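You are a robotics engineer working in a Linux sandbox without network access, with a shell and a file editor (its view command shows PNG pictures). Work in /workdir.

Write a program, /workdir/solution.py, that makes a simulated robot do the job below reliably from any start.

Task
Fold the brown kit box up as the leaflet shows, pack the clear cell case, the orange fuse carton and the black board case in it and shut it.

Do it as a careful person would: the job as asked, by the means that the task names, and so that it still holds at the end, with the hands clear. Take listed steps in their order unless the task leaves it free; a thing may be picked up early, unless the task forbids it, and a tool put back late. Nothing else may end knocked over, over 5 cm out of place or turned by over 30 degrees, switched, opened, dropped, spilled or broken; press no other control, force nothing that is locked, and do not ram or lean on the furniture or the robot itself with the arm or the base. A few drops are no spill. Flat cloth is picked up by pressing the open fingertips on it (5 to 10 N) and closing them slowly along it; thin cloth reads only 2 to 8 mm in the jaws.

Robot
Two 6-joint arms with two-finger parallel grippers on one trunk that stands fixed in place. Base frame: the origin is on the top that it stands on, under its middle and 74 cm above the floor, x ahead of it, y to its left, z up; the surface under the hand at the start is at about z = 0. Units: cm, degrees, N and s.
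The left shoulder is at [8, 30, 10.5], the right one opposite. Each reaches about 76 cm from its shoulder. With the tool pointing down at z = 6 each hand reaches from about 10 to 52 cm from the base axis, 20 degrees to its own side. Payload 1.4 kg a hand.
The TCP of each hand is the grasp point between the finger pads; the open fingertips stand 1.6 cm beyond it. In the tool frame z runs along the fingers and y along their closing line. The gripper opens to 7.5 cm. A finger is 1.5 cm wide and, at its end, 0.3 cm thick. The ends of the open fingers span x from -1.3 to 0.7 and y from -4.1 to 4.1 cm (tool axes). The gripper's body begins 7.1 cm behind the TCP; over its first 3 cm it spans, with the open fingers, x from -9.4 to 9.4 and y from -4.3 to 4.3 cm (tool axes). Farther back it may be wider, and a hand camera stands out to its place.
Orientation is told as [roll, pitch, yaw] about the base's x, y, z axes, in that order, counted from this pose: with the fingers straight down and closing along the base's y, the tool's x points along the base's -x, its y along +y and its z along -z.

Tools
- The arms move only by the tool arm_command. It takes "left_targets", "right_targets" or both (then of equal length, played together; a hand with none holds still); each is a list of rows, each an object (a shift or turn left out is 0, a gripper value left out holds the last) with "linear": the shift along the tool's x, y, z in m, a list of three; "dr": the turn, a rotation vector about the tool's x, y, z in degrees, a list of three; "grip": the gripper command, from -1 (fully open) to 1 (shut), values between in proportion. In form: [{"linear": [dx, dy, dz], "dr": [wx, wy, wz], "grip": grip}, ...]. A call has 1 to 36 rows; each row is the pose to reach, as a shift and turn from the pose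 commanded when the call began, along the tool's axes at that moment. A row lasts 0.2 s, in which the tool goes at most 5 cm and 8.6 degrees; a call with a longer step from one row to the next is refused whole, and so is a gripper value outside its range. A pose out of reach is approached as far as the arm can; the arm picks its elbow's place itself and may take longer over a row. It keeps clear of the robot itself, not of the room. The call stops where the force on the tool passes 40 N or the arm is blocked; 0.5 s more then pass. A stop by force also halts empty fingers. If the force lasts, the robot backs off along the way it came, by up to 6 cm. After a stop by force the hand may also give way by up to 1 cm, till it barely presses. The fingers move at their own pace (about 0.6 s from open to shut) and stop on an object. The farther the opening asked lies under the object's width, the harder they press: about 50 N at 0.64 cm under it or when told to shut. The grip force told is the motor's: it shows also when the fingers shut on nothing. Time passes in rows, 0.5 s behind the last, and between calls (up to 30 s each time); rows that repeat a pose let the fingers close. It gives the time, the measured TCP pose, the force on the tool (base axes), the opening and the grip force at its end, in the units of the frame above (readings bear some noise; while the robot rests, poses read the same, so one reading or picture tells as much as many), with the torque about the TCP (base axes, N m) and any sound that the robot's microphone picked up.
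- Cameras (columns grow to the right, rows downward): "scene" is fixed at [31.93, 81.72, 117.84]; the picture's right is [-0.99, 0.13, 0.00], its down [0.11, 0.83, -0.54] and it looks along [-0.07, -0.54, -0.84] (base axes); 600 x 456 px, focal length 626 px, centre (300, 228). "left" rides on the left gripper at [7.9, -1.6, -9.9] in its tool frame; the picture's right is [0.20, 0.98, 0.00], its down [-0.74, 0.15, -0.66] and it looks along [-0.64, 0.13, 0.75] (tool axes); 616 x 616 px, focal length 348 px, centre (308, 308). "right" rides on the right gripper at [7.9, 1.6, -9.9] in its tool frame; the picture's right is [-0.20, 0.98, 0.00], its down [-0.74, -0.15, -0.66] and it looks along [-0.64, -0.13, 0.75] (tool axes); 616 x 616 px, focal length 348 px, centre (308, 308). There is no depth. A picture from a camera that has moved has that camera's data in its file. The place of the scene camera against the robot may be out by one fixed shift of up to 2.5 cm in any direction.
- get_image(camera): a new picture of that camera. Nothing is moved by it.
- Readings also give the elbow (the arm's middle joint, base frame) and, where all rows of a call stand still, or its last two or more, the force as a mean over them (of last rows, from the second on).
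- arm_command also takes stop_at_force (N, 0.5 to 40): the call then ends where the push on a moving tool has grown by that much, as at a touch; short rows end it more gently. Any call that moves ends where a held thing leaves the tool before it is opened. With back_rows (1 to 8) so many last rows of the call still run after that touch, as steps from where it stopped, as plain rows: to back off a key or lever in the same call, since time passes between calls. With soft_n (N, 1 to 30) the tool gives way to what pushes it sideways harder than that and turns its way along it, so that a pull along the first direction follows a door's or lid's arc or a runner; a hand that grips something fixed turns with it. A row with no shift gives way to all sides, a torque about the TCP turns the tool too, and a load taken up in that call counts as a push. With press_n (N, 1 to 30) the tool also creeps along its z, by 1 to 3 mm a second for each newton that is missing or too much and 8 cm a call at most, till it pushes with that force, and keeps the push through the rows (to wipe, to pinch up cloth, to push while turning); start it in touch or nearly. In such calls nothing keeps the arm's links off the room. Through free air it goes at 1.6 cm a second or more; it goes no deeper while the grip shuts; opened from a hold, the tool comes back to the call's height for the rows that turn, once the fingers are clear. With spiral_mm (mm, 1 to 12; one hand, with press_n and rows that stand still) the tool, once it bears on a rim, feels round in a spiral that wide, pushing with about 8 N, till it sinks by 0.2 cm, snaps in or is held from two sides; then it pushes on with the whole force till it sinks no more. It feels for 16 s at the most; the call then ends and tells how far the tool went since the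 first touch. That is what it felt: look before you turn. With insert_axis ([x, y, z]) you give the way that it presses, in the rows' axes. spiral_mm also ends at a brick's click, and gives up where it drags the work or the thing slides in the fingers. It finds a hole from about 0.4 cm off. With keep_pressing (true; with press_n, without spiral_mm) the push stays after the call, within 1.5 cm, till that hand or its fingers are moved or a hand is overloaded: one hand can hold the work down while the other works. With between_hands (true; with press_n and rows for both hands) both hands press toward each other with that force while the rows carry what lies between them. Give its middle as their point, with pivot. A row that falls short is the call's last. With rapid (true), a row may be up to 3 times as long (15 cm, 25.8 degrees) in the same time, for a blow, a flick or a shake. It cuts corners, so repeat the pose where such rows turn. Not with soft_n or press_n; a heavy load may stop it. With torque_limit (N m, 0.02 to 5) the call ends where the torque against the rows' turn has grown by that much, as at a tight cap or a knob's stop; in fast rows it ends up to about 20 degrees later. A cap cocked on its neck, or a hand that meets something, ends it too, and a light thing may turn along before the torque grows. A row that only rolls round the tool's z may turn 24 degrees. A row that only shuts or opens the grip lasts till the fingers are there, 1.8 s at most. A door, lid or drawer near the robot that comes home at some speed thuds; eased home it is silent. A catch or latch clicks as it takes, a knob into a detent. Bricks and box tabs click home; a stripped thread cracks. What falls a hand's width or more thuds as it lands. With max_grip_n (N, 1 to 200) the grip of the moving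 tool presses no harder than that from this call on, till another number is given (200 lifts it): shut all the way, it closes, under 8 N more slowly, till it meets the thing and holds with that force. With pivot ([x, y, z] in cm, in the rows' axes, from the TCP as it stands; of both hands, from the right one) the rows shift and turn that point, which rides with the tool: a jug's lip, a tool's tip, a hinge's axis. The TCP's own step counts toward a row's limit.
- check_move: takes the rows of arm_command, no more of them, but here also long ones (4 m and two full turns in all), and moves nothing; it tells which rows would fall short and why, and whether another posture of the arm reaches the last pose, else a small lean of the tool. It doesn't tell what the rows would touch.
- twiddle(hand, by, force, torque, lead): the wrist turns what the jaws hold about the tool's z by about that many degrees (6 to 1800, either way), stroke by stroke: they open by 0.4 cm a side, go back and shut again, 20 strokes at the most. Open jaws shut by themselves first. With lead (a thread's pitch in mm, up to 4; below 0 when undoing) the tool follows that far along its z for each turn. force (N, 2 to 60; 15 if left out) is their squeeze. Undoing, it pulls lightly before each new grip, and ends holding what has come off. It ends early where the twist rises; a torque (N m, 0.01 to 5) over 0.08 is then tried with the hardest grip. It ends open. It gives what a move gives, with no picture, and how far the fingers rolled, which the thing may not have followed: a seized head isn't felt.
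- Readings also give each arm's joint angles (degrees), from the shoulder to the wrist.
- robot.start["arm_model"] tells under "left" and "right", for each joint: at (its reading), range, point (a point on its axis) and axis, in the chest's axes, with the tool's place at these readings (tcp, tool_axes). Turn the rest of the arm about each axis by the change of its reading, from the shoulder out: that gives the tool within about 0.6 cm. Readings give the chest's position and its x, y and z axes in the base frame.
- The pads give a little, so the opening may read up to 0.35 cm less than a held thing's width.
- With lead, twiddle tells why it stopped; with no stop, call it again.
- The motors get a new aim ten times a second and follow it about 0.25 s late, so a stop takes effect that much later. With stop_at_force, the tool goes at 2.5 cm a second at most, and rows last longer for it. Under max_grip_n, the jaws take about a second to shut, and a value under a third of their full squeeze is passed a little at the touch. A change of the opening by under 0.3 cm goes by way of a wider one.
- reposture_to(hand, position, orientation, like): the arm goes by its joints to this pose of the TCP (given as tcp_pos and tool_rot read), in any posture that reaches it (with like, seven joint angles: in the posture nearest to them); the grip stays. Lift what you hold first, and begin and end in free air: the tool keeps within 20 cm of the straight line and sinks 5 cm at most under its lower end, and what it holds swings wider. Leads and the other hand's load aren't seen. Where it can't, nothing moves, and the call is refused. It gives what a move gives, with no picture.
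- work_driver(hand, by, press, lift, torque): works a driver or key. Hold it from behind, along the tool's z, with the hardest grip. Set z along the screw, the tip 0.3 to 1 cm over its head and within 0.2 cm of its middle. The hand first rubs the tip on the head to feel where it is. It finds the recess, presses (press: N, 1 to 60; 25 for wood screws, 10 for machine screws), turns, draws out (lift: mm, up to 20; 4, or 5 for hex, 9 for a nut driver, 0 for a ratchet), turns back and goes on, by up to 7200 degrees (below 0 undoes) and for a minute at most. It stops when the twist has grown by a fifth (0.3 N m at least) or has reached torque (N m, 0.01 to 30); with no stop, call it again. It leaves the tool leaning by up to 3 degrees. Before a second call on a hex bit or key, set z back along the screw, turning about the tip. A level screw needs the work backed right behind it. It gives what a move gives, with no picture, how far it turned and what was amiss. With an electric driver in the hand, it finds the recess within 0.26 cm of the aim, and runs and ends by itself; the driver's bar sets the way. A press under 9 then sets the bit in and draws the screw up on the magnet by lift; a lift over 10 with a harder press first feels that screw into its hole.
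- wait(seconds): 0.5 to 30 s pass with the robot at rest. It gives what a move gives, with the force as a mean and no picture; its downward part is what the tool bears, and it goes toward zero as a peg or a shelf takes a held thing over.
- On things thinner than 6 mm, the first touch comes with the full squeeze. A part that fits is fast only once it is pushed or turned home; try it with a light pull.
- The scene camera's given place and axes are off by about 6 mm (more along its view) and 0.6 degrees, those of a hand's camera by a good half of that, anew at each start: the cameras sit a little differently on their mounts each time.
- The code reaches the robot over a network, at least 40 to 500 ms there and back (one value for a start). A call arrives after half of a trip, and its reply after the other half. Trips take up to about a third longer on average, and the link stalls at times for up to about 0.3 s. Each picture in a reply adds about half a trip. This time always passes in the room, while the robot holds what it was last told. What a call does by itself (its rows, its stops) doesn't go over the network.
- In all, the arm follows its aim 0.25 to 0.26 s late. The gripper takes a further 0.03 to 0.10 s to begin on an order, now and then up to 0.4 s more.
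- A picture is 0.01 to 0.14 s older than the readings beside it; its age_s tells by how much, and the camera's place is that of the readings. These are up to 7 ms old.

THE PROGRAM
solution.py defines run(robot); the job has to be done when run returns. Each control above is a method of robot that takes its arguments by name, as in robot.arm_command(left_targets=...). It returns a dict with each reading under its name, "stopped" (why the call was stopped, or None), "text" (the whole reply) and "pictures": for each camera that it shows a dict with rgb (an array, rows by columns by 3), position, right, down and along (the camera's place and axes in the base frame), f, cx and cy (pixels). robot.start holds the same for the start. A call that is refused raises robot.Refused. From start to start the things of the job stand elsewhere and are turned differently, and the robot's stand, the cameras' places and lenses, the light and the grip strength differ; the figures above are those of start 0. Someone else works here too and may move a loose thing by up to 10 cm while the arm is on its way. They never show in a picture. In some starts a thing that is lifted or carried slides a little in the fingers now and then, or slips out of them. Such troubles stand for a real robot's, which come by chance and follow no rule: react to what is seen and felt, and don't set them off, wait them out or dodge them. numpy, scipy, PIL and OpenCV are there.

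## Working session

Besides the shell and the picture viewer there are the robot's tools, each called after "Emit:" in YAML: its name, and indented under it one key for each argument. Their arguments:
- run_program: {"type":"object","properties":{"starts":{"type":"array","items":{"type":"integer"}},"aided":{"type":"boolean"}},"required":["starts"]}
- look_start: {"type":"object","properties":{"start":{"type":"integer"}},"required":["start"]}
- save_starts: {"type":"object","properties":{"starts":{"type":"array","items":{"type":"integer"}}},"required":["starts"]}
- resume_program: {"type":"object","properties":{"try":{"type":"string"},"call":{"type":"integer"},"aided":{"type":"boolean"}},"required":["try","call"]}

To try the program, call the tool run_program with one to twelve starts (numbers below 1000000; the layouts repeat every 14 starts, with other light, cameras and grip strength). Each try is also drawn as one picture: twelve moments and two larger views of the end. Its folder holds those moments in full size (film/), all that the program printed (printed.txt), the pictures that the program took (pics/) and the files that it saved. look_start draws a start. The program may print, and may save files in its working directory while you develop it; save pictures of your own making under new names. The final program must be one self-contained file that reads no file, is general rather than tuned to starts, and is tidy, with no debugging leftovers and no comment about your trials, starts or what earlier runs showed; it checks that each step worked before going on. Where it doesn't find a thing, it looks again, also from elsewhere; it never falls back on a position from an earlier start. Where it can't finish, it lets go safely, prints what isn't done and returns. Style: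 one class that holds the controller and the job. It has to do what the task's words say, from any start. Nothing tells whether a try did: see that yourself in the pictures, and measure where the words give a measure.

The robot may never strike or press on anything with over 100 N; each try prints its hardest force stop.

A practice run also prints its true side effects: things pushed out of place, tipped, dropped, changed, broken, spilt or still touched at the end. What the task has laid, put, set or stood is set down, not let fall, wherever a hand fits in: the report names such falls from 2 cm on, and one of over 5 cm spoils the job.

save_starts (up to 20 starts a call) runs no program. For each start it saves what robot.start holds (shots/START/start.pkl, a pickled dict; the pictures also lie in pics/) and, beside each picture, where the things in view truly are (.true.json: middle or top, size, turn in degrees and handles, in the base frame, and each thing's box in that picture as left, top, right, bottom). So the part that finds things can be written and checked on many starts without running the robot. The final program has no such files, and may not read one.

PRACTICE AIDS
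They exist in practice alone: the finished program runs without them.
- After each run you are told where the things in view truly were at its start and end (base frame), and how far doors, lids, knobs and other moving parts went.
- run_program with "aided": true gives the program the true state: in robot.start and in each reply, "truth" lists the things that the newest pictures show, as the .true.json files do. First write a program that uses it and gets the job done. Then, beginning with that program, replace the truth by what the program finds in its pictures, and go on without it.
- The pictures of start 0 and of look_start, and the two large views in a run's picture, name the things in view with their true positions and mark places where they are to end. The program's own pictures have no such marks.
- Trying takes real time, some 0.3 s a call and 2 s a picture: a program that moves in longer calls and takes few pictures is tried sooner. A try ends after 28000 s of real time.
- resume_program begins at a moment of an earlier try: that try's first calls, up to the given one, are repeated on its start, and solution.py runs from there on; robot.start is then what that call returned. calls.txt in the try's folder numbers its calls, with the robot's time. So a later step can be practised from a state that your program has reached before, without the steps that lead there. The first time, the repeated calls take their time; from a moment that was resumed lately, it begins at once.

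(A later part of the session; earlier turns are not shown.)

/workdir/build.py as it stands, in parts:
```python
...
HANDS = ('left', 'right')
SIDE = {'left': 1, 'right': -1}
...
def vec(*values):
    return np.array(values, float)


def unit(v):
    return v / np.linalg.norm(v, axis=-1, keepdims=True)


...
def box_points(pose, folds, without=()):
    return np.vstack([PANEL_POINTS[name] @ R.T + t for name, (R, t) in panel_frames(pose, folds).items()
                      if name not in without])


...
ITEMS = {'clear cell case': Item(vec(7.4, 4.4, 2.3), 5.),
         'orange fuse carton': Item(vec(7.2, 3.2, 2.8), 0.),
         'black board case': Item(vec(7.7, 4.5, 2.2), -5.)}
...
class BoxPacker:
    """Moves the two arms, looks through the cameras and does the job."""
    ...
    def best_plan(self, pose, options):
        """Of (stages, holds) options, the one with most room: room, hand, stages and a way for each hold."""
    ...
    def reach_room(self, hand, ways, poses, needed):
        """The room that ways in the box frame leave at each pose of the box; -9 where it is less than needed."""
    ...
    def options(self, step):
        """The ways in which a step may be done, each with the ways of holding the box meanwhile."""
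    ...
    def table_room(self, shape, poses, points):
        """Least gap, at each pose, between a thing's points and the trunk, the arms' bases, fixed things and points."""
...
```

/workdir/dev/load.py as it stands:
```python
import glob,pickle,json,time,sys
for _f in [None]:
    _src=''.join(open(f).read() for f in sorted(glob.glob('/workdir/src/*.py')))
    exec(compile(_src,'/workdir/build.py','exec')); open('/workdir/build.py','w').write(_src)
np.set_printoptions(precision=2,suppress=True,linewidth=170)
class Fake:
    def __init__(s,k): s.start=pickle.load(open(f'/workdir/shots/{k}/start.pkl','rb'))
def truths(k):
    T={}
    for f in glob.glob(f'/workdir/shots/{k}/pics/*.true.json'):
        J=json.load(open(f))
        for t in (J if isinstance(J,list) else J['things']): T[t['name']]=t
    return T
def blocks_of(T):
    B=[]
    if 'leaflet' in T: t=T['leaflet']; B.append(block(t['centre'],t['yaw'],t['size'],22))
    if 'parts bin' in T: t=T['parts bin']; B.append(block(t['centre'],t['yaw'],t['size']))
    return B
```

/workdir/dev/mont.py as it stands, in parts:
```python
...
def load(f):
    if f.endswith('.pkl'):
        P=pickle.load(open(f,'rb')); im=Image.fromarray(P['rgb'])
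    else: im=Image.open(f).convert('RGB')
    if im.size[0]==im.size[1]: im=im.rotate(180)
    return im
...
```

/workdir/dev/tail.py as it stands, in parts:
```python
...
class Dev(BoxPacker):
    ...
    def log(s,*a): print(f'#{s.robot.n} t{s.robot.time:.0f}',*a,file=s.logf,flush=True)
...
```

```bash
cd /workdir; cat dev/t2.py
```

```text
import sys,glob; sys.path.insert(0,'/workdir/dev')
from flat import *
import flat
from scipy.optimize import least_squares
from scipy.sparse import lil_matrix
np.set_printoptions(precision=2,suppress=True,linewidth=170)
D=pickle.load(open('/workdir/dev/D9.pkl','rb'))
V=np.array(HALF,float)
bc=np.array([20.88,-14.1,0]); Rb=rot([0,0,1],229.)
segs=[i for i in range(len(V)-1) if i not in SKIP and np.linalg.norm(V[i+1]-V[i])>0.6]
def samp(V):
    P=[];N=[];I=[]
    for s in (1,-1):
        for i in segs:
            a,b=V[i],V[i+1]; L=np.linalg.norm(b-a); t=(b-a)/L; n=np.array([-t[1],t[0]]); k=max(1,int((L-0.5)/0.3))
            for j in range(k):
                f=(0.25+(L-.5)*(j+.5)/k)/L; p=a+(b-a)*f; P.append([p[0],p[1]*s,0.3]); N.append([n[0],n[1]*s,0]); I.append((i,f,s))
    return np.array(P),np.array(N),np.array(I)
def edges(P,c,R,V,rng):
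    S,N,I=samp(V); W=S@Rb.T+bc; N=N@Rb.T
    W[:,2]=np.where(((c-W)*N).sum(1)>0,0.0,0.3)
    f=cv2.GaussianBlur(P['rgb'].astype('f'),(0,0),0.7)
    u=proj(P,c,R,W); t=proj(P,c,R,W+0.1*np.cross(N,[0,0,1]))-u; n=np.stack([-t[:,1],t[:,0]],1); n/=np.linalg.norm(n,axis=1)[:,None]+1e-9
    n*=np.sign(((proj(P,c,R,W+0.1*N)-u)*n).sum(1))[:,None]
    s=np.arange(-rng-4,rng+4.01,0.5); pts=u[:,None]+n[:,None]*s[None,:,None]
    ch=[map_coordinates(f[...,k],[pts[...,1],pts[...,0]],order=1,cval=np.nan) for k in range(3)]
    v=(ch[0]-ch[2])/(ch[0]+ch[2]+10)
    out=[]
    for i in range(len(W)):
        a,b=v[i,:4].mean(),v[i,-4:].mean()
        if not(a>0.08 and b<-0.1 and ch[2][i,-4:].mean()>90) or (W[i]-c)@R[:,2]<3: continue
        m=(a+b)/2; k=np.nonzero((v[i,:-1]>m)&(v[i,1:]<=m))[0]
        if len(k)!=1: continue
        k=k[0]; e=s[k]+0.5*(v[i,k]-m)/(v[i,k]-v[i,k+1])
        out.append(np.r_[I[i],W[i,2],u[i]+n[i]*e,n[i]])
    return np.array(out)
Ps=[pickle.load(open(d[-1],'rb')) for d in D]
cams=[]
for P in Ps:
    o=fitcam(P,bc,229.); cams.append([o['c'],o['R']])
V0=V.copy()
for rng in (7,5,3):
    E=[edges(P,c,R,V,rng) for P,(c,R) in zip(Ps,cams)]
    nv=V.size+1
    def res(x):
        Vx=x[:nv-1].reshape(-1,2); r=[]
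        for k,(P,(c,R),e) in enumerate(zip(Ps,cams,E)):
            y=x[nv+6*k:nv+6*k+6]; i=e[:,0].astype(int); p=Vx[i]+(Vx[i+1]-Vx[i])*e[:,1:2]; p[:,1]*=e[:,2]
            W=np.c_[p,e[:,3]]@Rb.T+bc
            r.append(((proj(P,c+y[:3],Rot.from_rotvec(y[3:]/30).as_matrix()@R,W)-e[:,4:6])*e[:,6:8]).sum(1)+x[nv-1])
        w=np.full(V.shape,3.); w[[13,14],1]=100; w[[27,28],0]=100; w[[2,3],0]=100; w[[0,28],1]=100
        r.append(((Vx-V0)*w).ravel()); return np.concatenate(r)
    x0=np.r_[V.ravel(),0,np.zeros(6*len(Ps))]; n=sum(map(len,E)); sp=lil_matrix((n+V.size,len(x0)),dtype=int); a=0
    for k,e in enumerate(E): sp[a:a+len(e),nv+6*k:nv+6*k+6]=1; a+=len(e)
    sp[:,:nv]=1
    o=least_squares(res,x0,jac_sparsity=sp,loss='soft_l1',f_scale=0.4,max_nfev=40,x_scale='jac'); x=o.x
    V=x[:nv-1].reshape(-1,2); print(rng,n,'rms',np.sqrt(np.mean(o.fun[:n]**2)),np.median(np.abs(o.fun[:n])),'bias',x[nv-1])
    cams=[[c+x[nv+6*k:nv+6*k+3],Rot.from_rotvec(x[nv+6*k+3:nv+6*k+6]/30).as_matrix()@R] for k,(c,R) in enumerate(cams)]
print([tuple(v) for v in V.round(2).tolist()])
Jm=o.jac.toarray(); out=[];a=0
for k,(d,P,(c,R),e) in enumerate(zip(D,Ps,cams,E)):
    Jk=Jm[a:a+len(e),nv+6*k:nv+6*k+6]*[1,1,1,30,30,30]; a+=len(e)
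    out.append(dict(h=d[0],q=d[1],c=c,R=R,info=Jk.T@Jk,n=len(e),F=P['o'][d[0]+'_ft_force'],T=P['o'][d[0]+'_wrist_torque'],cam0=camof(P),p0=d[6],R0=d[7]))
pickle.dump(out,open('/workdir/dev/E9.pkl','wb'))
```

```bash
cd /workdir; cat dev/mont.py; ls shots/0 shots/0/pics; python3 dev/mont.py /tmp/m1.png 4 0.8 $(for k in 0 1 2 3 5 7 9 10 12 16 23 37; do ls shots/$k/pics/*scene.png; done); python3 - <<'E'
import pickle
s=pickle.load(open('/workdir/shots/0/start.pkl','rb'))
print(s.keys()); print({k:(v if k!='rgb' else v.shape) for k,v in s['pictures']['left'].items()})
print({k:(v if k!='rgb' else v.shape) for k,v in s['pictures']['scene'].items()})
E
```

```text
import sys,pickle,numpy as np
from PIL import Image
def load(f):
    if f.endswith('.pkl'):
        P=pickle.load(open(f,'rb')); im=Image.fromarray(P['rgb'])
    else: im=Image.open(f).convert('RGB')
    if im.size[0]==im.size[1]: im=im.rotate(180)
    return im
if __name__=='__main__':
    out=sys.argv[1]; cols=int(sys.argv[2]); sc=float(sys.argv[3]); ims=[load(f) for f in sys.argv[4:]]
    ims=[i.resize((int(i.size[0]*sc),int(i.size[1]*sc)),Image.LANCZOS) for i in ims]
    w=max(i.size[0] for i in ims); h=max(i.size[1] for i in ims)
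    W=Image.new('RGB',(w*cols,h*((len(ims)+cols-1)//cols)))
    for k,i in enumerate(ims): W.paste(i,(w*(k%cols),h*(k//cols)))
    W.save(out)
shots/0:
pics
start.pkl

shots/0/pics:
000_left.json
000_left.png
000_left.true.json
000_right.json
000_right.png
000_right.true.json
000_scene.json
000_scene.png
000_scene.true.json
dict_keys(['stopped', 'text', 'time_s', 'left_tcp_pos', 'left_tool_rot', 'left_ft_force', 'left_wrist_torque', 'left_gripper_width', 'left_gripper_force', 'left_joint angles', 'left_elbow', 'right_tcp_pos', 'right_tool_rot', 'right_ft_force', 'right_wrist_torque', 'right_gripper_width', 'right_gripper_force', 'right_joint angles', 'right_elbow', 'chest position', 'chest axes', 'pictures', 'arm_model'])
{'position': array([31.95, 27.85, 22.48]), 'right': array([-0.2066,  0.9784, -0.0056]), 'down': array([0.7442, 0.1608, 0.6483]), 'along': array([ 0.6353,  0.1297, -0.7613]), 'f': 347.8, 'cx': 308.0, 'cy': 308.0, 'age_s': 0.099, 'rgb': (616, 616, 3)}
{'position': array([ 31.93,  81.72, 117.84]), 'right': array([-0.9911,  0.1334,  0.    ]), 'down': array([ 0.1122,  0.8335, -0.541 ]), 'along': array([-0.0722, -0.5361, -0.841 ]), 'f': 626.4, 'cx': 300.0, 'cy': 228.0, 'age_s': 0.091, 'rgb': (456, 600, 3)}
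```

View /tmp/m1.png

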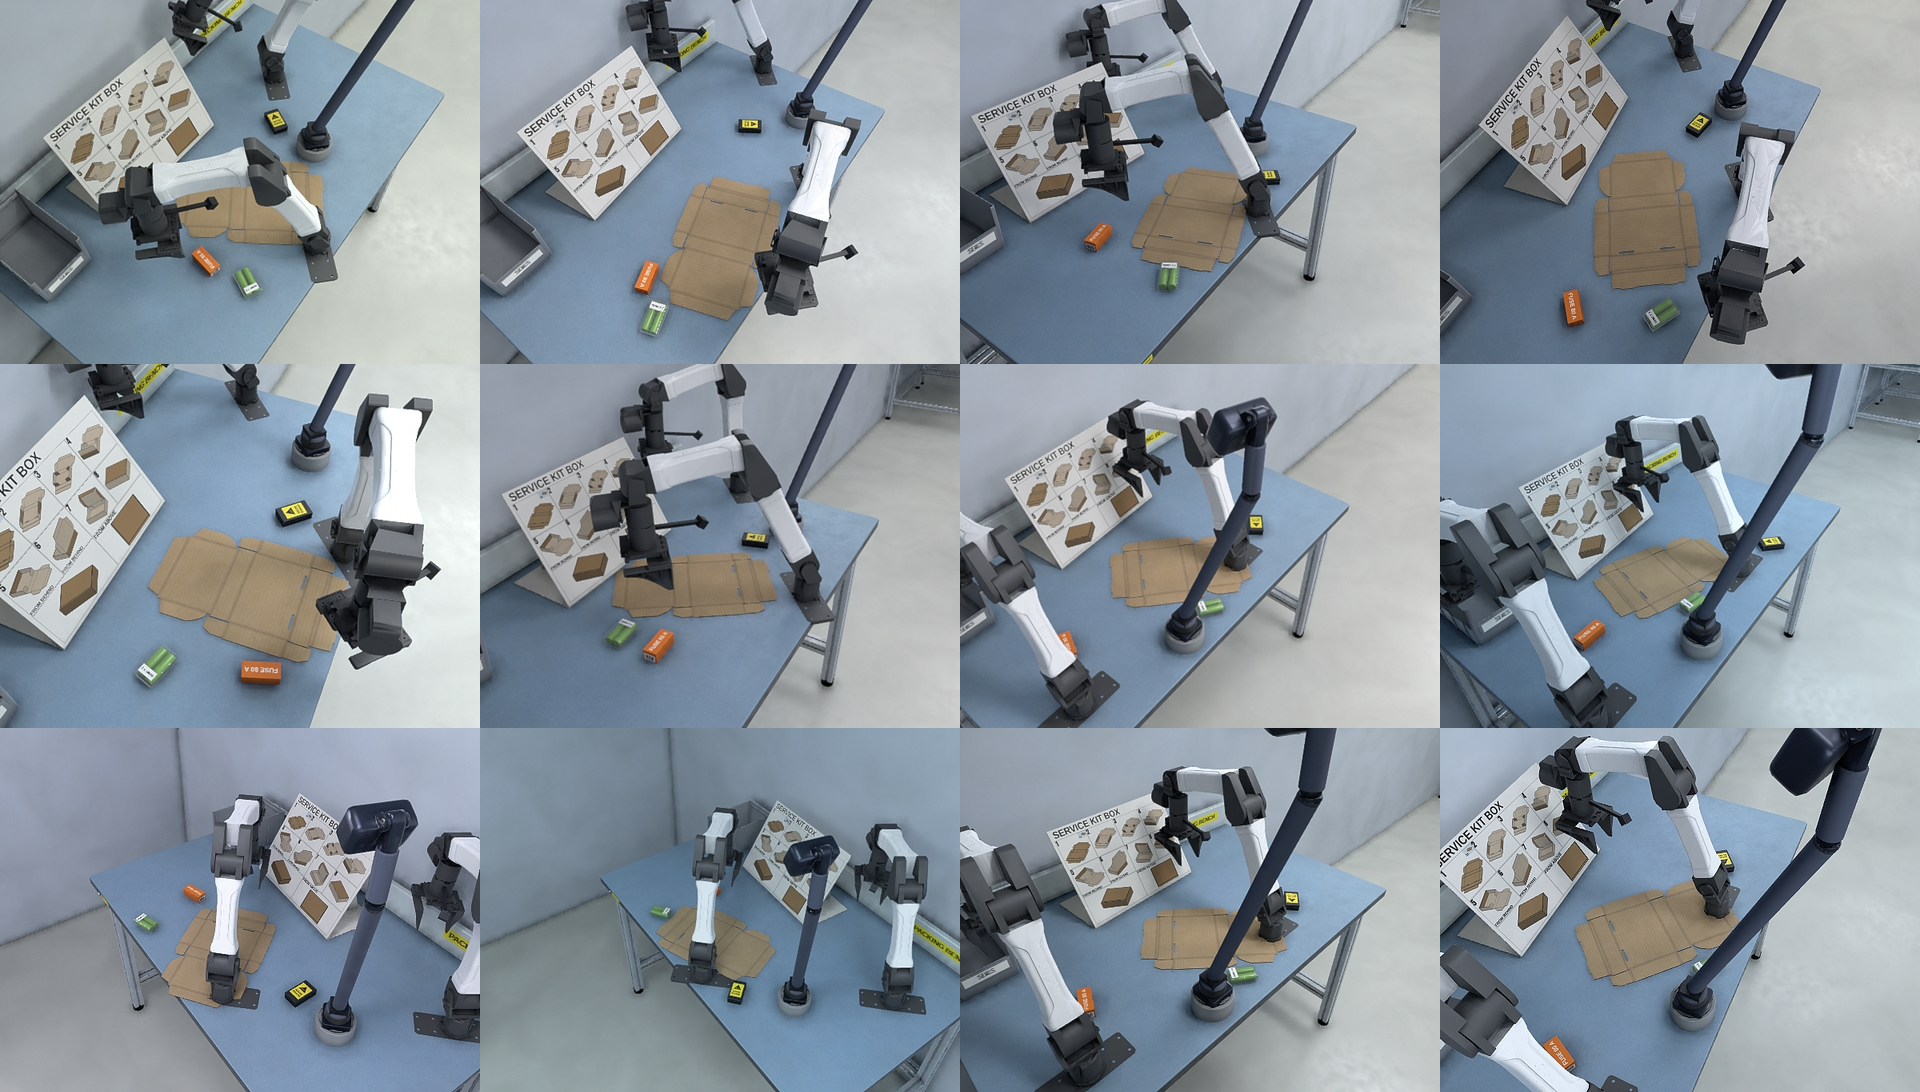

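```bash
cd /workdir; ls runs/004_start9/ | head -60 | tr '\n' ' '; python3 dev/mont.py /tmp/m2.png 4 0.7 $(ls runs/004_start9/c_*.pkl | awk 'NR%6==1') shots/0/pics/000_left.png shots/2/pics/000_left.png shots/7/pics/000_left.png shots/16/pics/000_right.png; grep -n "def fitcam" -A25 dev/flat.py | head -5; cat runs/004_start9/solution.py 2>/dev/null | tail -40
```

```text
c_left00.pkl c_left01.pkl c_left02.pkl c_left03.pkl c_left04.pkl c_left05.pkl c_left06.pkl c_left07.pkl c_left08.pkl c_left09.pkl c_left10.pkl c_left11.pkl c_left12.pkl c_left13.pkl c_left14.pkl c_left15.pkl c_left16.pkl c_left17.pkl c_left18.pkl c_left19.pkl c_left20.pkl c_left21.pkl c_right00.pkl c_right01.pkl c_right02.pkl c_right03.pkl c_right04.pkl c_right05.pkl c_right06.pkl c_right07.pkl c_right08.pkl c_right09.pkl c_right10.pkl c_right11.pkl c_right12.pkl c_right13.pkl c_right14.pkl c_right15.pkl c_right16.pkl c_right17.pkl c_right18.pkl c_right19.pkl c_right20.pkl c_right21.pkl calls.txt film film.png log.txt pics printed.txt s0.pkl solution.py 28:def fitcam(P,bc,byaw,verbose=False):
29-    Rb=rot([0,0,1],byaw); W=SP@Rb.T+[bc[0],bc[1],0]; N=SN@Rb.T
30-    c,R=camof(P); im=cardness(P['rgb']); H,Wd=im.shape; lum=P['rgb'].astype('f').mean(2)
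31-    for rng in (60,40,25,15,8,5,3,3):
32-        Wv=W.copy(); Wv[:,2]=np.where(((c-W)*N).sum(1)>0,0.0,0.3)
import sys; sys.path.insert(0,'/workdir/dev')
from rig import *
def run(robot):
    g=Rig(robot)
    rs=np.random.RandomState(1)
    b=[t for t in robot.start['truth'] if t['name']=='brown kit box'][0]
    a=np.radians(b['yaw']+90); c=np.array(b['centre'][:2])+5*np.array([np.cos(a),np.sin(a)])
    g.goj('left',[28,30,16],[0,-10,0])
    g.goj('right',[28,-30,16],[0,-10,0])
    for h,sg in (('right',-1),('left',1)):
        k=0
        while k<22:
            p=np.r_[c+rs.uniform(-13,13,2),rs.uniform(7,19)]
            az=np.degrees(np.arctan2(p[1]-30*sg,p[0]-6))
            R=rot([0,0,1],az)@rpy([rs.uniform(-35,35),rs.uniform(-40,20),0])@rot([0,0,1],rs.uniform(-80,80))
            q,e=g.arm[h].ik(p,R,[0,10,90,60,90,0],80)
            if e>0.05 or p[0]>32 or p[0]<19: continue
            cam=p+R@[7.9,0,-9.9]; d=R@[-.3,0,.95]; hit=cam-d*cam[2]/d[2]
            if d[2]>-.5 or np.linalg.norm(hit[:2]-c)>9 or cam[0]<12: continue
            g.goq(h,q); g.o=g.r.wait(seconds=0.5); g.pic(h,f'c_{h}{k:02d}'); k+=1
        g.goj(h,[28,34*sg,16],[0,-10,0])
    g.pic('scene','s0')
```

View /tmp/m2.png

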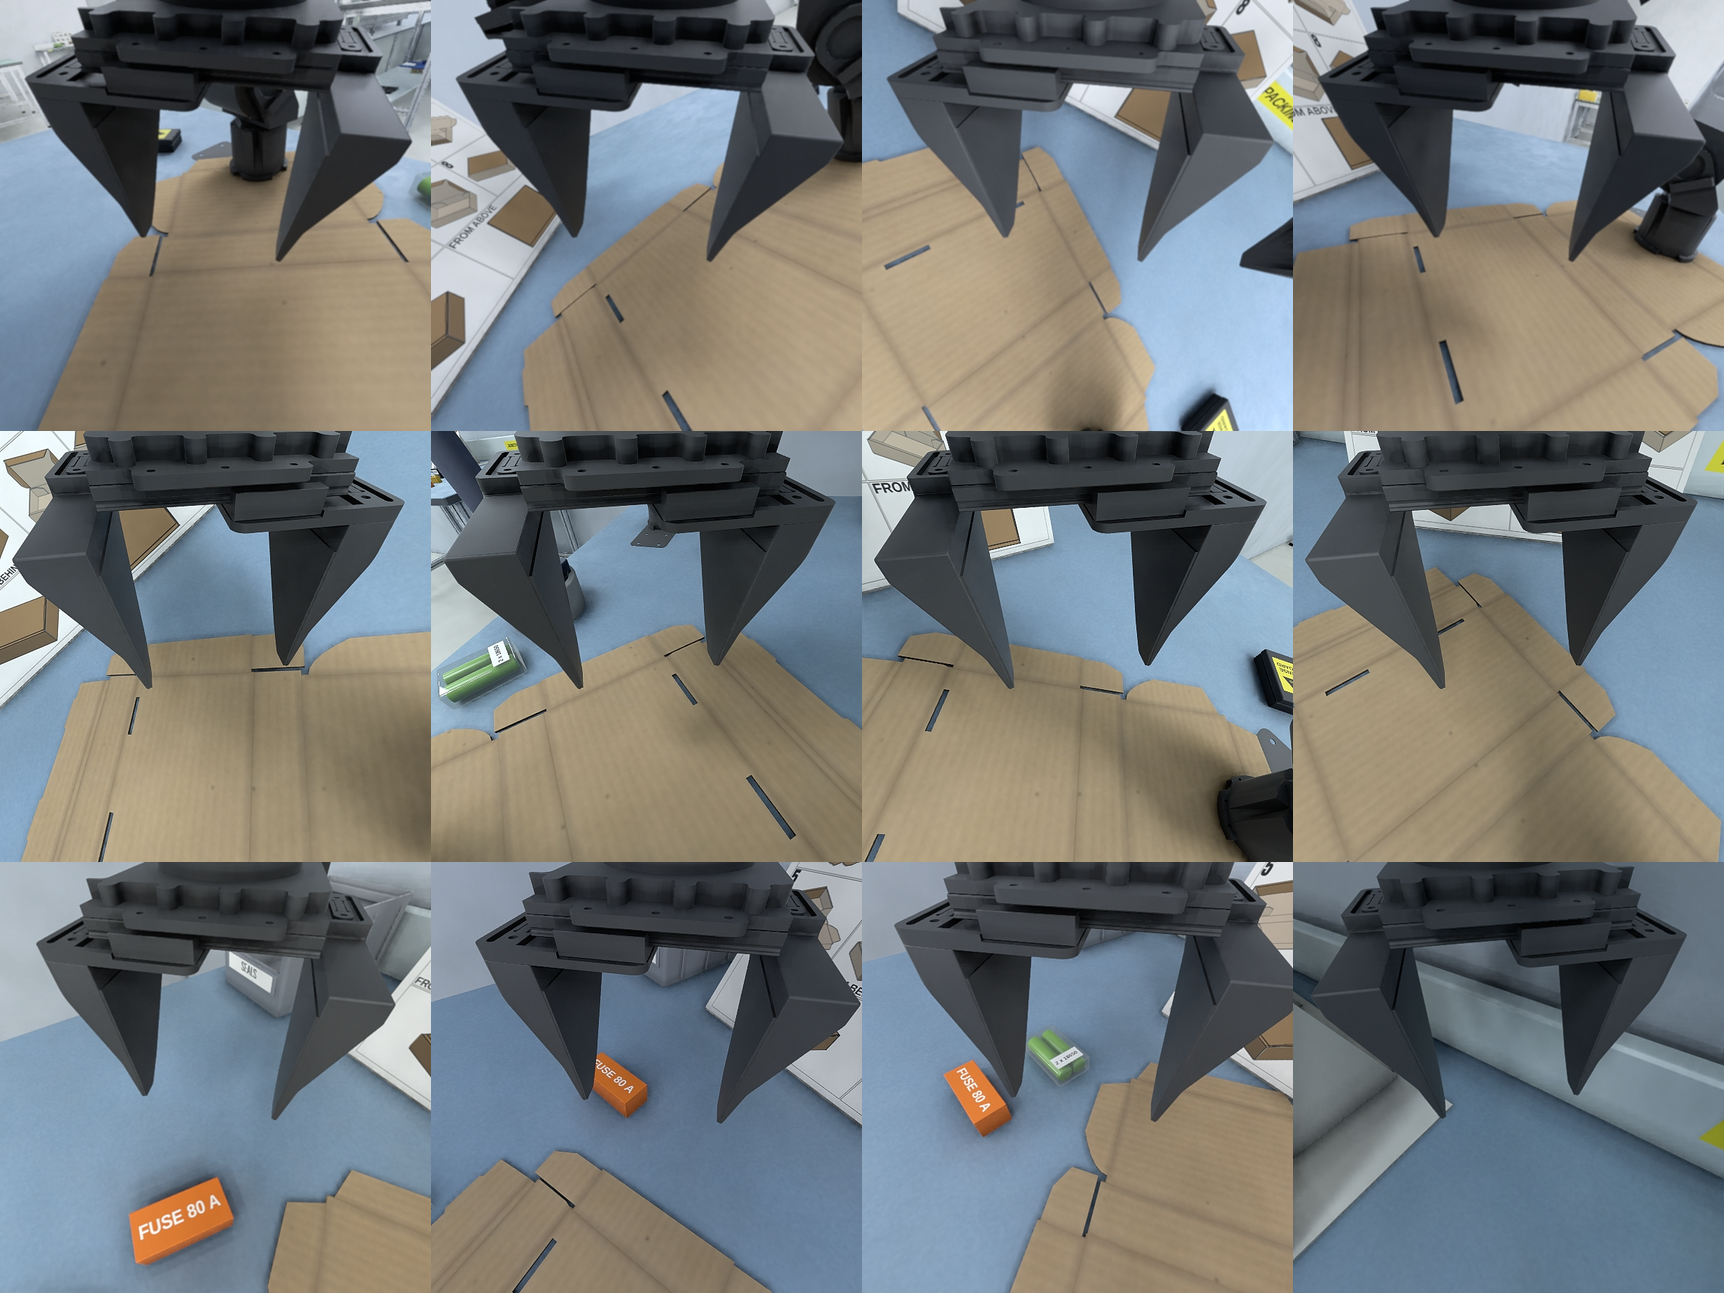

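```bash
cd /workdir; export OMP_NUM_THREADS=1; cat > /tmp/lt.py <<'E'
exec(open('/workdir/dev/load.py').read())
for k in list(range(14))+[14,15,23,37]:
    T=truths(k); s=Fake(k).start
    f=lambda n:(np.array(T[n]['centre']),T[n]['yaw'],T[n]['size']) if n in T else None
    print(k,f('leaflet'),f('parts bin'), np.array(s['left_tcp_pos']).round(),np.array(s['right_tcp_pos']).round(), [round(T[n]['yaw']) if n in T else None for n in ITEMS])
print(list(T))
E
python3 /tmp/lt.py | sed 's/array//g'
```

```text
0 (([49.3, -5.3, 13.3]), -136.0, [42.0, 19.3, 26.5]) (([76.7, 22.3,  6.3]), -135.0, [15.0, 23.5, 12.5]) [40. 29. 13.] [ 31. -29.  18.] [-162, -146, -166]
1 None None [19. 63. 11.] [ 39. -22.  12.] [-26, -25, 77]
2 (([55.9,  4.2, 13.3]), -139.0, [42.0, 19.3, 26.5]) None [40. 30. 12.] [ 39. -22.  13.] [-12, 147, -95]
3 (([49.4, -1.8, 13.3]), -125.0, [42.0, 19.3, 26.5]) None [19. 63. 11.] [ 31. -30.  18.] [108, 1, 128]
4 None None [16. 54. 12.] [ 30. -24.  13.] [-65, 10, 98]
5 (([61. ,  9.6, 13.3]), -133.0, [42.0, 19.3, 26.5]) None [16. 54. 13.] [ 39. -22.  12.] [121, -114, -89]
6 (([53.1, -4. , 13.3]), -133.0, [42.0, 19.3, 26.5]) None [16. 54. 14.] [ 31. -30.  18.] [-45, -21, -45]
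7 None None [40. 29. 12.] [ 30. -24.  13.] [-41, 139, -116]
8 None None [40. 29. 12.] [ 39. -22.  12.] [-80, 115, -124]
9 (([ 54.7, -15.6,  13.3]), -85.0, [42.0, 19.3, 26.5]) (([53.5, 35. ,  6.3]), -90.0, [15.0, 23.5, 12.5]) [40. 30. 13.] [ 39. -30.  13.] [148, -114, 38]
10 (([ 53.8, -17.4,  13.3]), -83.0, [42.0, 19.3, 26.5]) (([53.5, 25. ,  6.3]), -90.0, [15.0, 23.5, 12.5]) [40. 29. 11.] [ 40. -30.  12.] [170, 180, -43]
11 (([50.7,  1.1, 13.3]), -126.0, [42.0, 19.3, 26.5]) None [19. 63. 12.] [ 30. -24.  13.] [118, 139, -7]
12 (([54.7,  8.8, 13.3]), -142.0, [42.0, 19.3, 26.5]) None [40. 29. 13.] [ 30. -24.  13.] [152, -30, -133]
13 (([57.4,  5.5, 13.3]), -141.0, [42.0, 19.3, 26.5]) None [19. 63.  9.] [ 39. -22.  12.] [92, -95, -9]
14 (([49.3, -5.3, 13.3]), -136.0, [42.0, 19.3, 26.5]) None [40. 30. 13.] [ 31. -29.  18.] [-162, -146, -166]
15 None None [19. 63. 11.] [ 39. -22.  12.] [-26, -25, 77]
23 (([ 54.7, -15.6,  13.3]), -85.0, [42.0, 19.3, 26.5]) (([53.5, 35. ,  6.3]), -90.0, [15.0, 23.5, 12.5]) [40. 30. 13.] [ 39. -30.  13.] [148, -114, 38]
37 (([ 54.7, -15.6,  13.3]), -85.0, [42.0, 19.3, 26.5]) (([53.5, 35. ,  6.3]), -90.0, [15.0, 23.5, 12.5]) [40. 30. 13.] [ 39. -30.  13.] [148, -114, 38]
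['brown kit box', 'clear cell case', 'brown kit box inside', 'orange fuse carton', 'black board case', 'parts bin', 'brown kit box left side', 'brown kit box left front ear', 'brown kit box left back ear', 'leaflet', 'brown kit box left lid wing', 'brown kit box front wall', 'brown kit box back wall', 'brown kit box wall top', 'brown kit box inner wall', 'brown kit box lid']
```

```bash
cd /workdir; export OMP_NUM_THREADS=1; cat > /tmp/tri.py <<'E'
exec(open('/workdir/dev/load.py').read())
def tri(obs):
    A=np.zeros((3,3)); b=np.zeros(3)
    for k,(u,v) in obs.items():
        P=Fake(k).start['pictures']['scene']; d=unit(P['along']+P['right']*(u-P['cx'])/P['f']+P['down']*(v-P['cy'])/P['f']); M=np.eye(3)-np.outer(d,d); A+=M; b+=M@P['position']
    return np.linalg.solve(A,b)
print('kink',tri({9:(362,166),12:(469,225),16:(425,225),23:(440,86),10:(467,94),37:(530,146)}))
print('head',tri({9:(350,76),12:(469,121),16:(415,159)}))
print('foot',tri({9:(285,330),12:(420,356),16:(392,322),0:(396,170),5:(392,104)}))
E
python3 /tmp/tri.py
cat > /tmp/scan10.py <<'E'
exec(open('/workdir/dev/load.py').read())
g=BoxPacker(Fake(0)); g.blocks=sum([blocks_of(truths(k)) for k in (0,3,10)],[])
ears={f'{a} {b} ear':90 for a in HANDS for b in ('front','back')}; sides={'left side':90,'right side':90}
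front={**sides,**ears,'front':90,'rim':85,'inner':95,'back':12}
states={'left side':{}, 'right side':{'left side':90}, 'left back ear':sides,'left front ear':sides,'right back ear':sides,'right front ear':sides,'front':{**sides,**ears,'front':12},
 'left wing':front,'right wing':front,'flap':{**front,'left wing':95,'right wing':95},'back':{**front,'left wing':95,'right wing':95,'flap':66},'shut':{**front,'left wing':95,'right wing':95,'flap':66,'back':47}}
poses=np.array(list(product(np.arange(16.,35,3),np.arange(-6.,25,5),np.arange(-180.,180,15))))
out={}
for step in sys.argv[2:]:
    t=time.time(); g.folds=states[step]; O=g.options(step); P=poses[g.table_room(box_points((0,0,0),g.folds)[::2],poses,[])>1.5]
    rooms=np.array([np.max([g.reach_room(h,sum(s.values(),[]),P,.8) for h in HANDS],0) for s,_ in O]); res=[]
    for k in np.flatnonzero(rooms.max(0)>0):
        top=[i for i in np.argsort(-rooms[:,k])[:8] if rooms[i,k]>0]
        r=g.best_plan(P[k],[O[i] for i in top]); res.append((*P[k],r[0],0 if r[1] is None else SIDE[r[1]]))
    out[step]=np.array(res); pickle.dump(out,open(f'/tmp/scan10_{sys.argv[1]}.pkl','wb')); print(step,len(P),len(res),sum(r[3]>1 for r in res),round(time.time()-t),flush=True)
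E
nohup python3 /tmp/scan10.py a 'left side' 'right side' 'front' 'left wing' 'right wing' flap back shut 'left back ear' 'left front ear' 'right back ear' 'right front ear' > /tmp/scan10a.log 2>&1 &
```

```text
kink [-17.01  -0.43  53.15]
head [-14.62   1.44  66.1 ]
foot [-0.57 -0.13  5.67]
```

```bash
cd /workdir; export OMP_NUM_THREADS=1; cat > src/06_pictures.py <<'E'


# ---------------------------------------------------------------- pictures
HIDDEN, OTHER_SORT, TABLE, BROWN, PAPER, GREEN, ORANGE, YELLOW = range(8)
TRUNK = np.array([(0, 0, 2, 5.8), (0, 0, 7, 5), *((-.37 * (z - 7), 0, z, 3) for z in range(10, 54, 2)),
                  *((-17, 0, z, 3.5) for z in range(54, 68, 3)), *((-14, y, 66, 6) for y in (-5, 0, 5))])
FINGER = np.array([(x, y, 1.8) for x in (.9, -.7) for y in (-.2, .45)] +
                  [(x, y, z) for x, z in ((1.2, -3.6), (1.2, -7), (-6.5, -4)) for y in (-.2, 3.1)])
PALM = np.array(list(product((-9, .4), (-7.5, 7.5), (-6, -9))))

# A camera's place; origin and axes (right, down, along) are in the base frame, and lens is (f, cx, cy).
Eye = namedtuple('Eye', 'origin axes lens')
# A picture: its camera, that arm's joint angles, the camera's told place (on the tool, for a hand), its colours and their sorts.
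View = namedtuple('View', 'camera q mount colours sorts')


def project(eye, points):
    """Pixels and depths of points."""
    local = (points - eye.origin) @ eye.axes
    depth = np.maximum(local[..., 2], .5)
    return local[..., :2] / depth[..., None] * eye.lens[0] + eye.lens[1:], depth


def cast(eye, pixels, height):
    """The points at some height that are seen at pixels."""
    rays = np.c_[(pixels - eye.lens[1:]) / eye.lens[0], np.ones(len(pixels))] @ eye.axes.T
    return eye.origin + rays * ((eye.origin[2] - height) / np.maximum(-rays[:, 2], .05))[:, None]


def pick(image, pixels):
    """The values of an image at pixels; 0 outside of it."""
    column, row = np.moveaxis(np.floor(pixels + .5).astype(int), -1, 0)
    inside = (column >= 0) & (column < image.shape[1]) & (row >= 0) & (row < image.shape[0])
    return image[row * inside, column * inside] * inside


def cover(image, eye, solids):
    """Marks the pixels that some convex solids cover."""
    for corners in solids:
        pixels = np.clip(project(eye, corners)[0], -4000, 4000)
        cv2.fillConvexPoly(image, cv2.convexHull(np.round(pixels * 8).astype(np.int32)), 1, shift=3)
    return image


def colours_of(rgb):
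    """Warmth, greenness and lightness, as logarithms."""
    red, green, blue = cv2.split(np.log(cv2.GaussianBlur(rgb.astype(np.float32), (0, 0), .7) + 4))
    return cv2.merge([red - blue, green - (red + blue) / 2, (red + green + blue) / 3])


def table_colour(colours):
    """The colour of the bluest big area among some pixels, and how many pixels have it."""
    colours = colours[colours[:, 2] > 4.1]
    counts, limits = np.histogram(colours[:, 0], 80, (-.95, -.15))
    counts = ndimage.gaussian_filter1d(counts.astype(float), 2)
    peaks = np.flatnonzero((counts == ndimage.maximum_filter1d(counts, 9)) & (counts > 400))
    if not len(peaks):
        return vec(-.42, 0, 4.9), 0
    chosen = colours[np.abs(colours[:, 0] - limits[peaks[0]]) < .05]
    return np.median(chosen, 0), len(chosen)


def sorts_of(colours):
    """What each pixel shows, from its colour as against the table's."""
    warmth, green, light = cv2.split(colours)
    sorts = np.full(warmth.shape, OTHER_SORT, np.uint8)
    sorts[(warmth < .14) & (np.abs(green) < .08) & (light > -.6)] = TABLE
    sorts[(warmth > .2) & (warmth < .6) & (light > .1)] = PAPER
    sorts[(warmth > .5) & (warmth < 1.25) & (light > -1.1)] = BROWN
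    sorts[(green > .17) & (light > -1)] = GREEN
    sorts[(warmth > 1.3) & (light > -1)] = ORANGE
    sorts[(warmth > 1.1) & (green > .35) & (light > -1)] = YELLOW
    return sorts
E
cat > /tmp/c1.py <<'E'
exec(open('/workdir/dev/load.py').read())
PAL=np.array([[0,0,0],[90,90,90],[200,90,0],[40,100,160],[255,255,255],[0,200,0],[0,100,255],[0,255,255]],np.uint8)
ims=[]
for k in list(range(28))+[36,37,38,51,52,66]:
    s=Fake(k).start; out=[]
    for c in ('scene','left','right'):
        C=colours_of(s['pictures'][c]['rgb']); t,n=table_colour(C.reshape(-1,3)); out.append(f'{t} {n//1000}')
        if k in (0,2,7,10,12,16,19,25): ims.append(cv2.resize(PAL[sorts_of(C-t.astype('f'))],(400,304) if c=='scene' else (304,304),interpolation=cv2.INTER_NEAREST)[::(1 if c=='scene' else -1),::(1 if c=='scene' else -1)])
    if k%3==0: print(k,*out)
rows=[np.hstack(ims[i:i+6]) for i in range(0,len(ims),6)]; cv2.imwrite('/tmp/c1.png',np.vstack(rows))
E
python3 /tmp/c1.py
```

```text
0 [-0.28  0.03  4.97] 81 [-0.32  0.02  5.01] 164 [-0.36  0.03  4.54] 30
3 [-0.34  0.01  4.7 ] 75 [-0.4   0.01  4.82] 58 [-0.54  0.06  4.96] 43
6 [-0.37  0.02  4.91] 91 [-0.38  0.02  4.94] 58 [-0.37  0.03  4.99] 59
9 [-0.31  0.01  4.95] 58 [-0.36  0.01  4.93] 168 [-0.35  0.03  5.05] 170
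12 [-0.36 -0.01  4.94] 66 [-0.36 -0.01  5.  ] 119 [-0.34 -0.    4.9 ] 153
15 [-0.37  0.    4.75] 71 [-0.28  0.02  4.84] 38 [-0.24 -0.    4.88] 153
18 [-0.39  0.02  4.83] 69 [-0.44  0.03  4.86] 88 [-0.38  0.02  4.8 ] 158
21 [-0.29  0.01  4.82] 63 [-0.33  0.02  4.96] 131 [-0.31  0.02  5.01] 168
24 [-0.51  0.01  4.76] 29 [-0.4   0.    4.72] 108 [-0.38  0.01  4.97] 160
27 [-0.42  0.03  4.99] 83 [-0.36  0.02  5.03] 69 [-0.31  0.02  5.07] 140
36 [-0.34  0.02  5.02] 51 [-0.39  0.03  4.84] 112 [-0.23  0.01  4.99] 155
51 [-0.35 -0.01  4.94] 79 [-0.45  0.    4.78] 165 [-0.36  0.    5.14] 169
66 [-0.37 -0.01  4.96] 38 [-0.36  0.    5.09] 106 [-0.37  0.    5.15] 149
```

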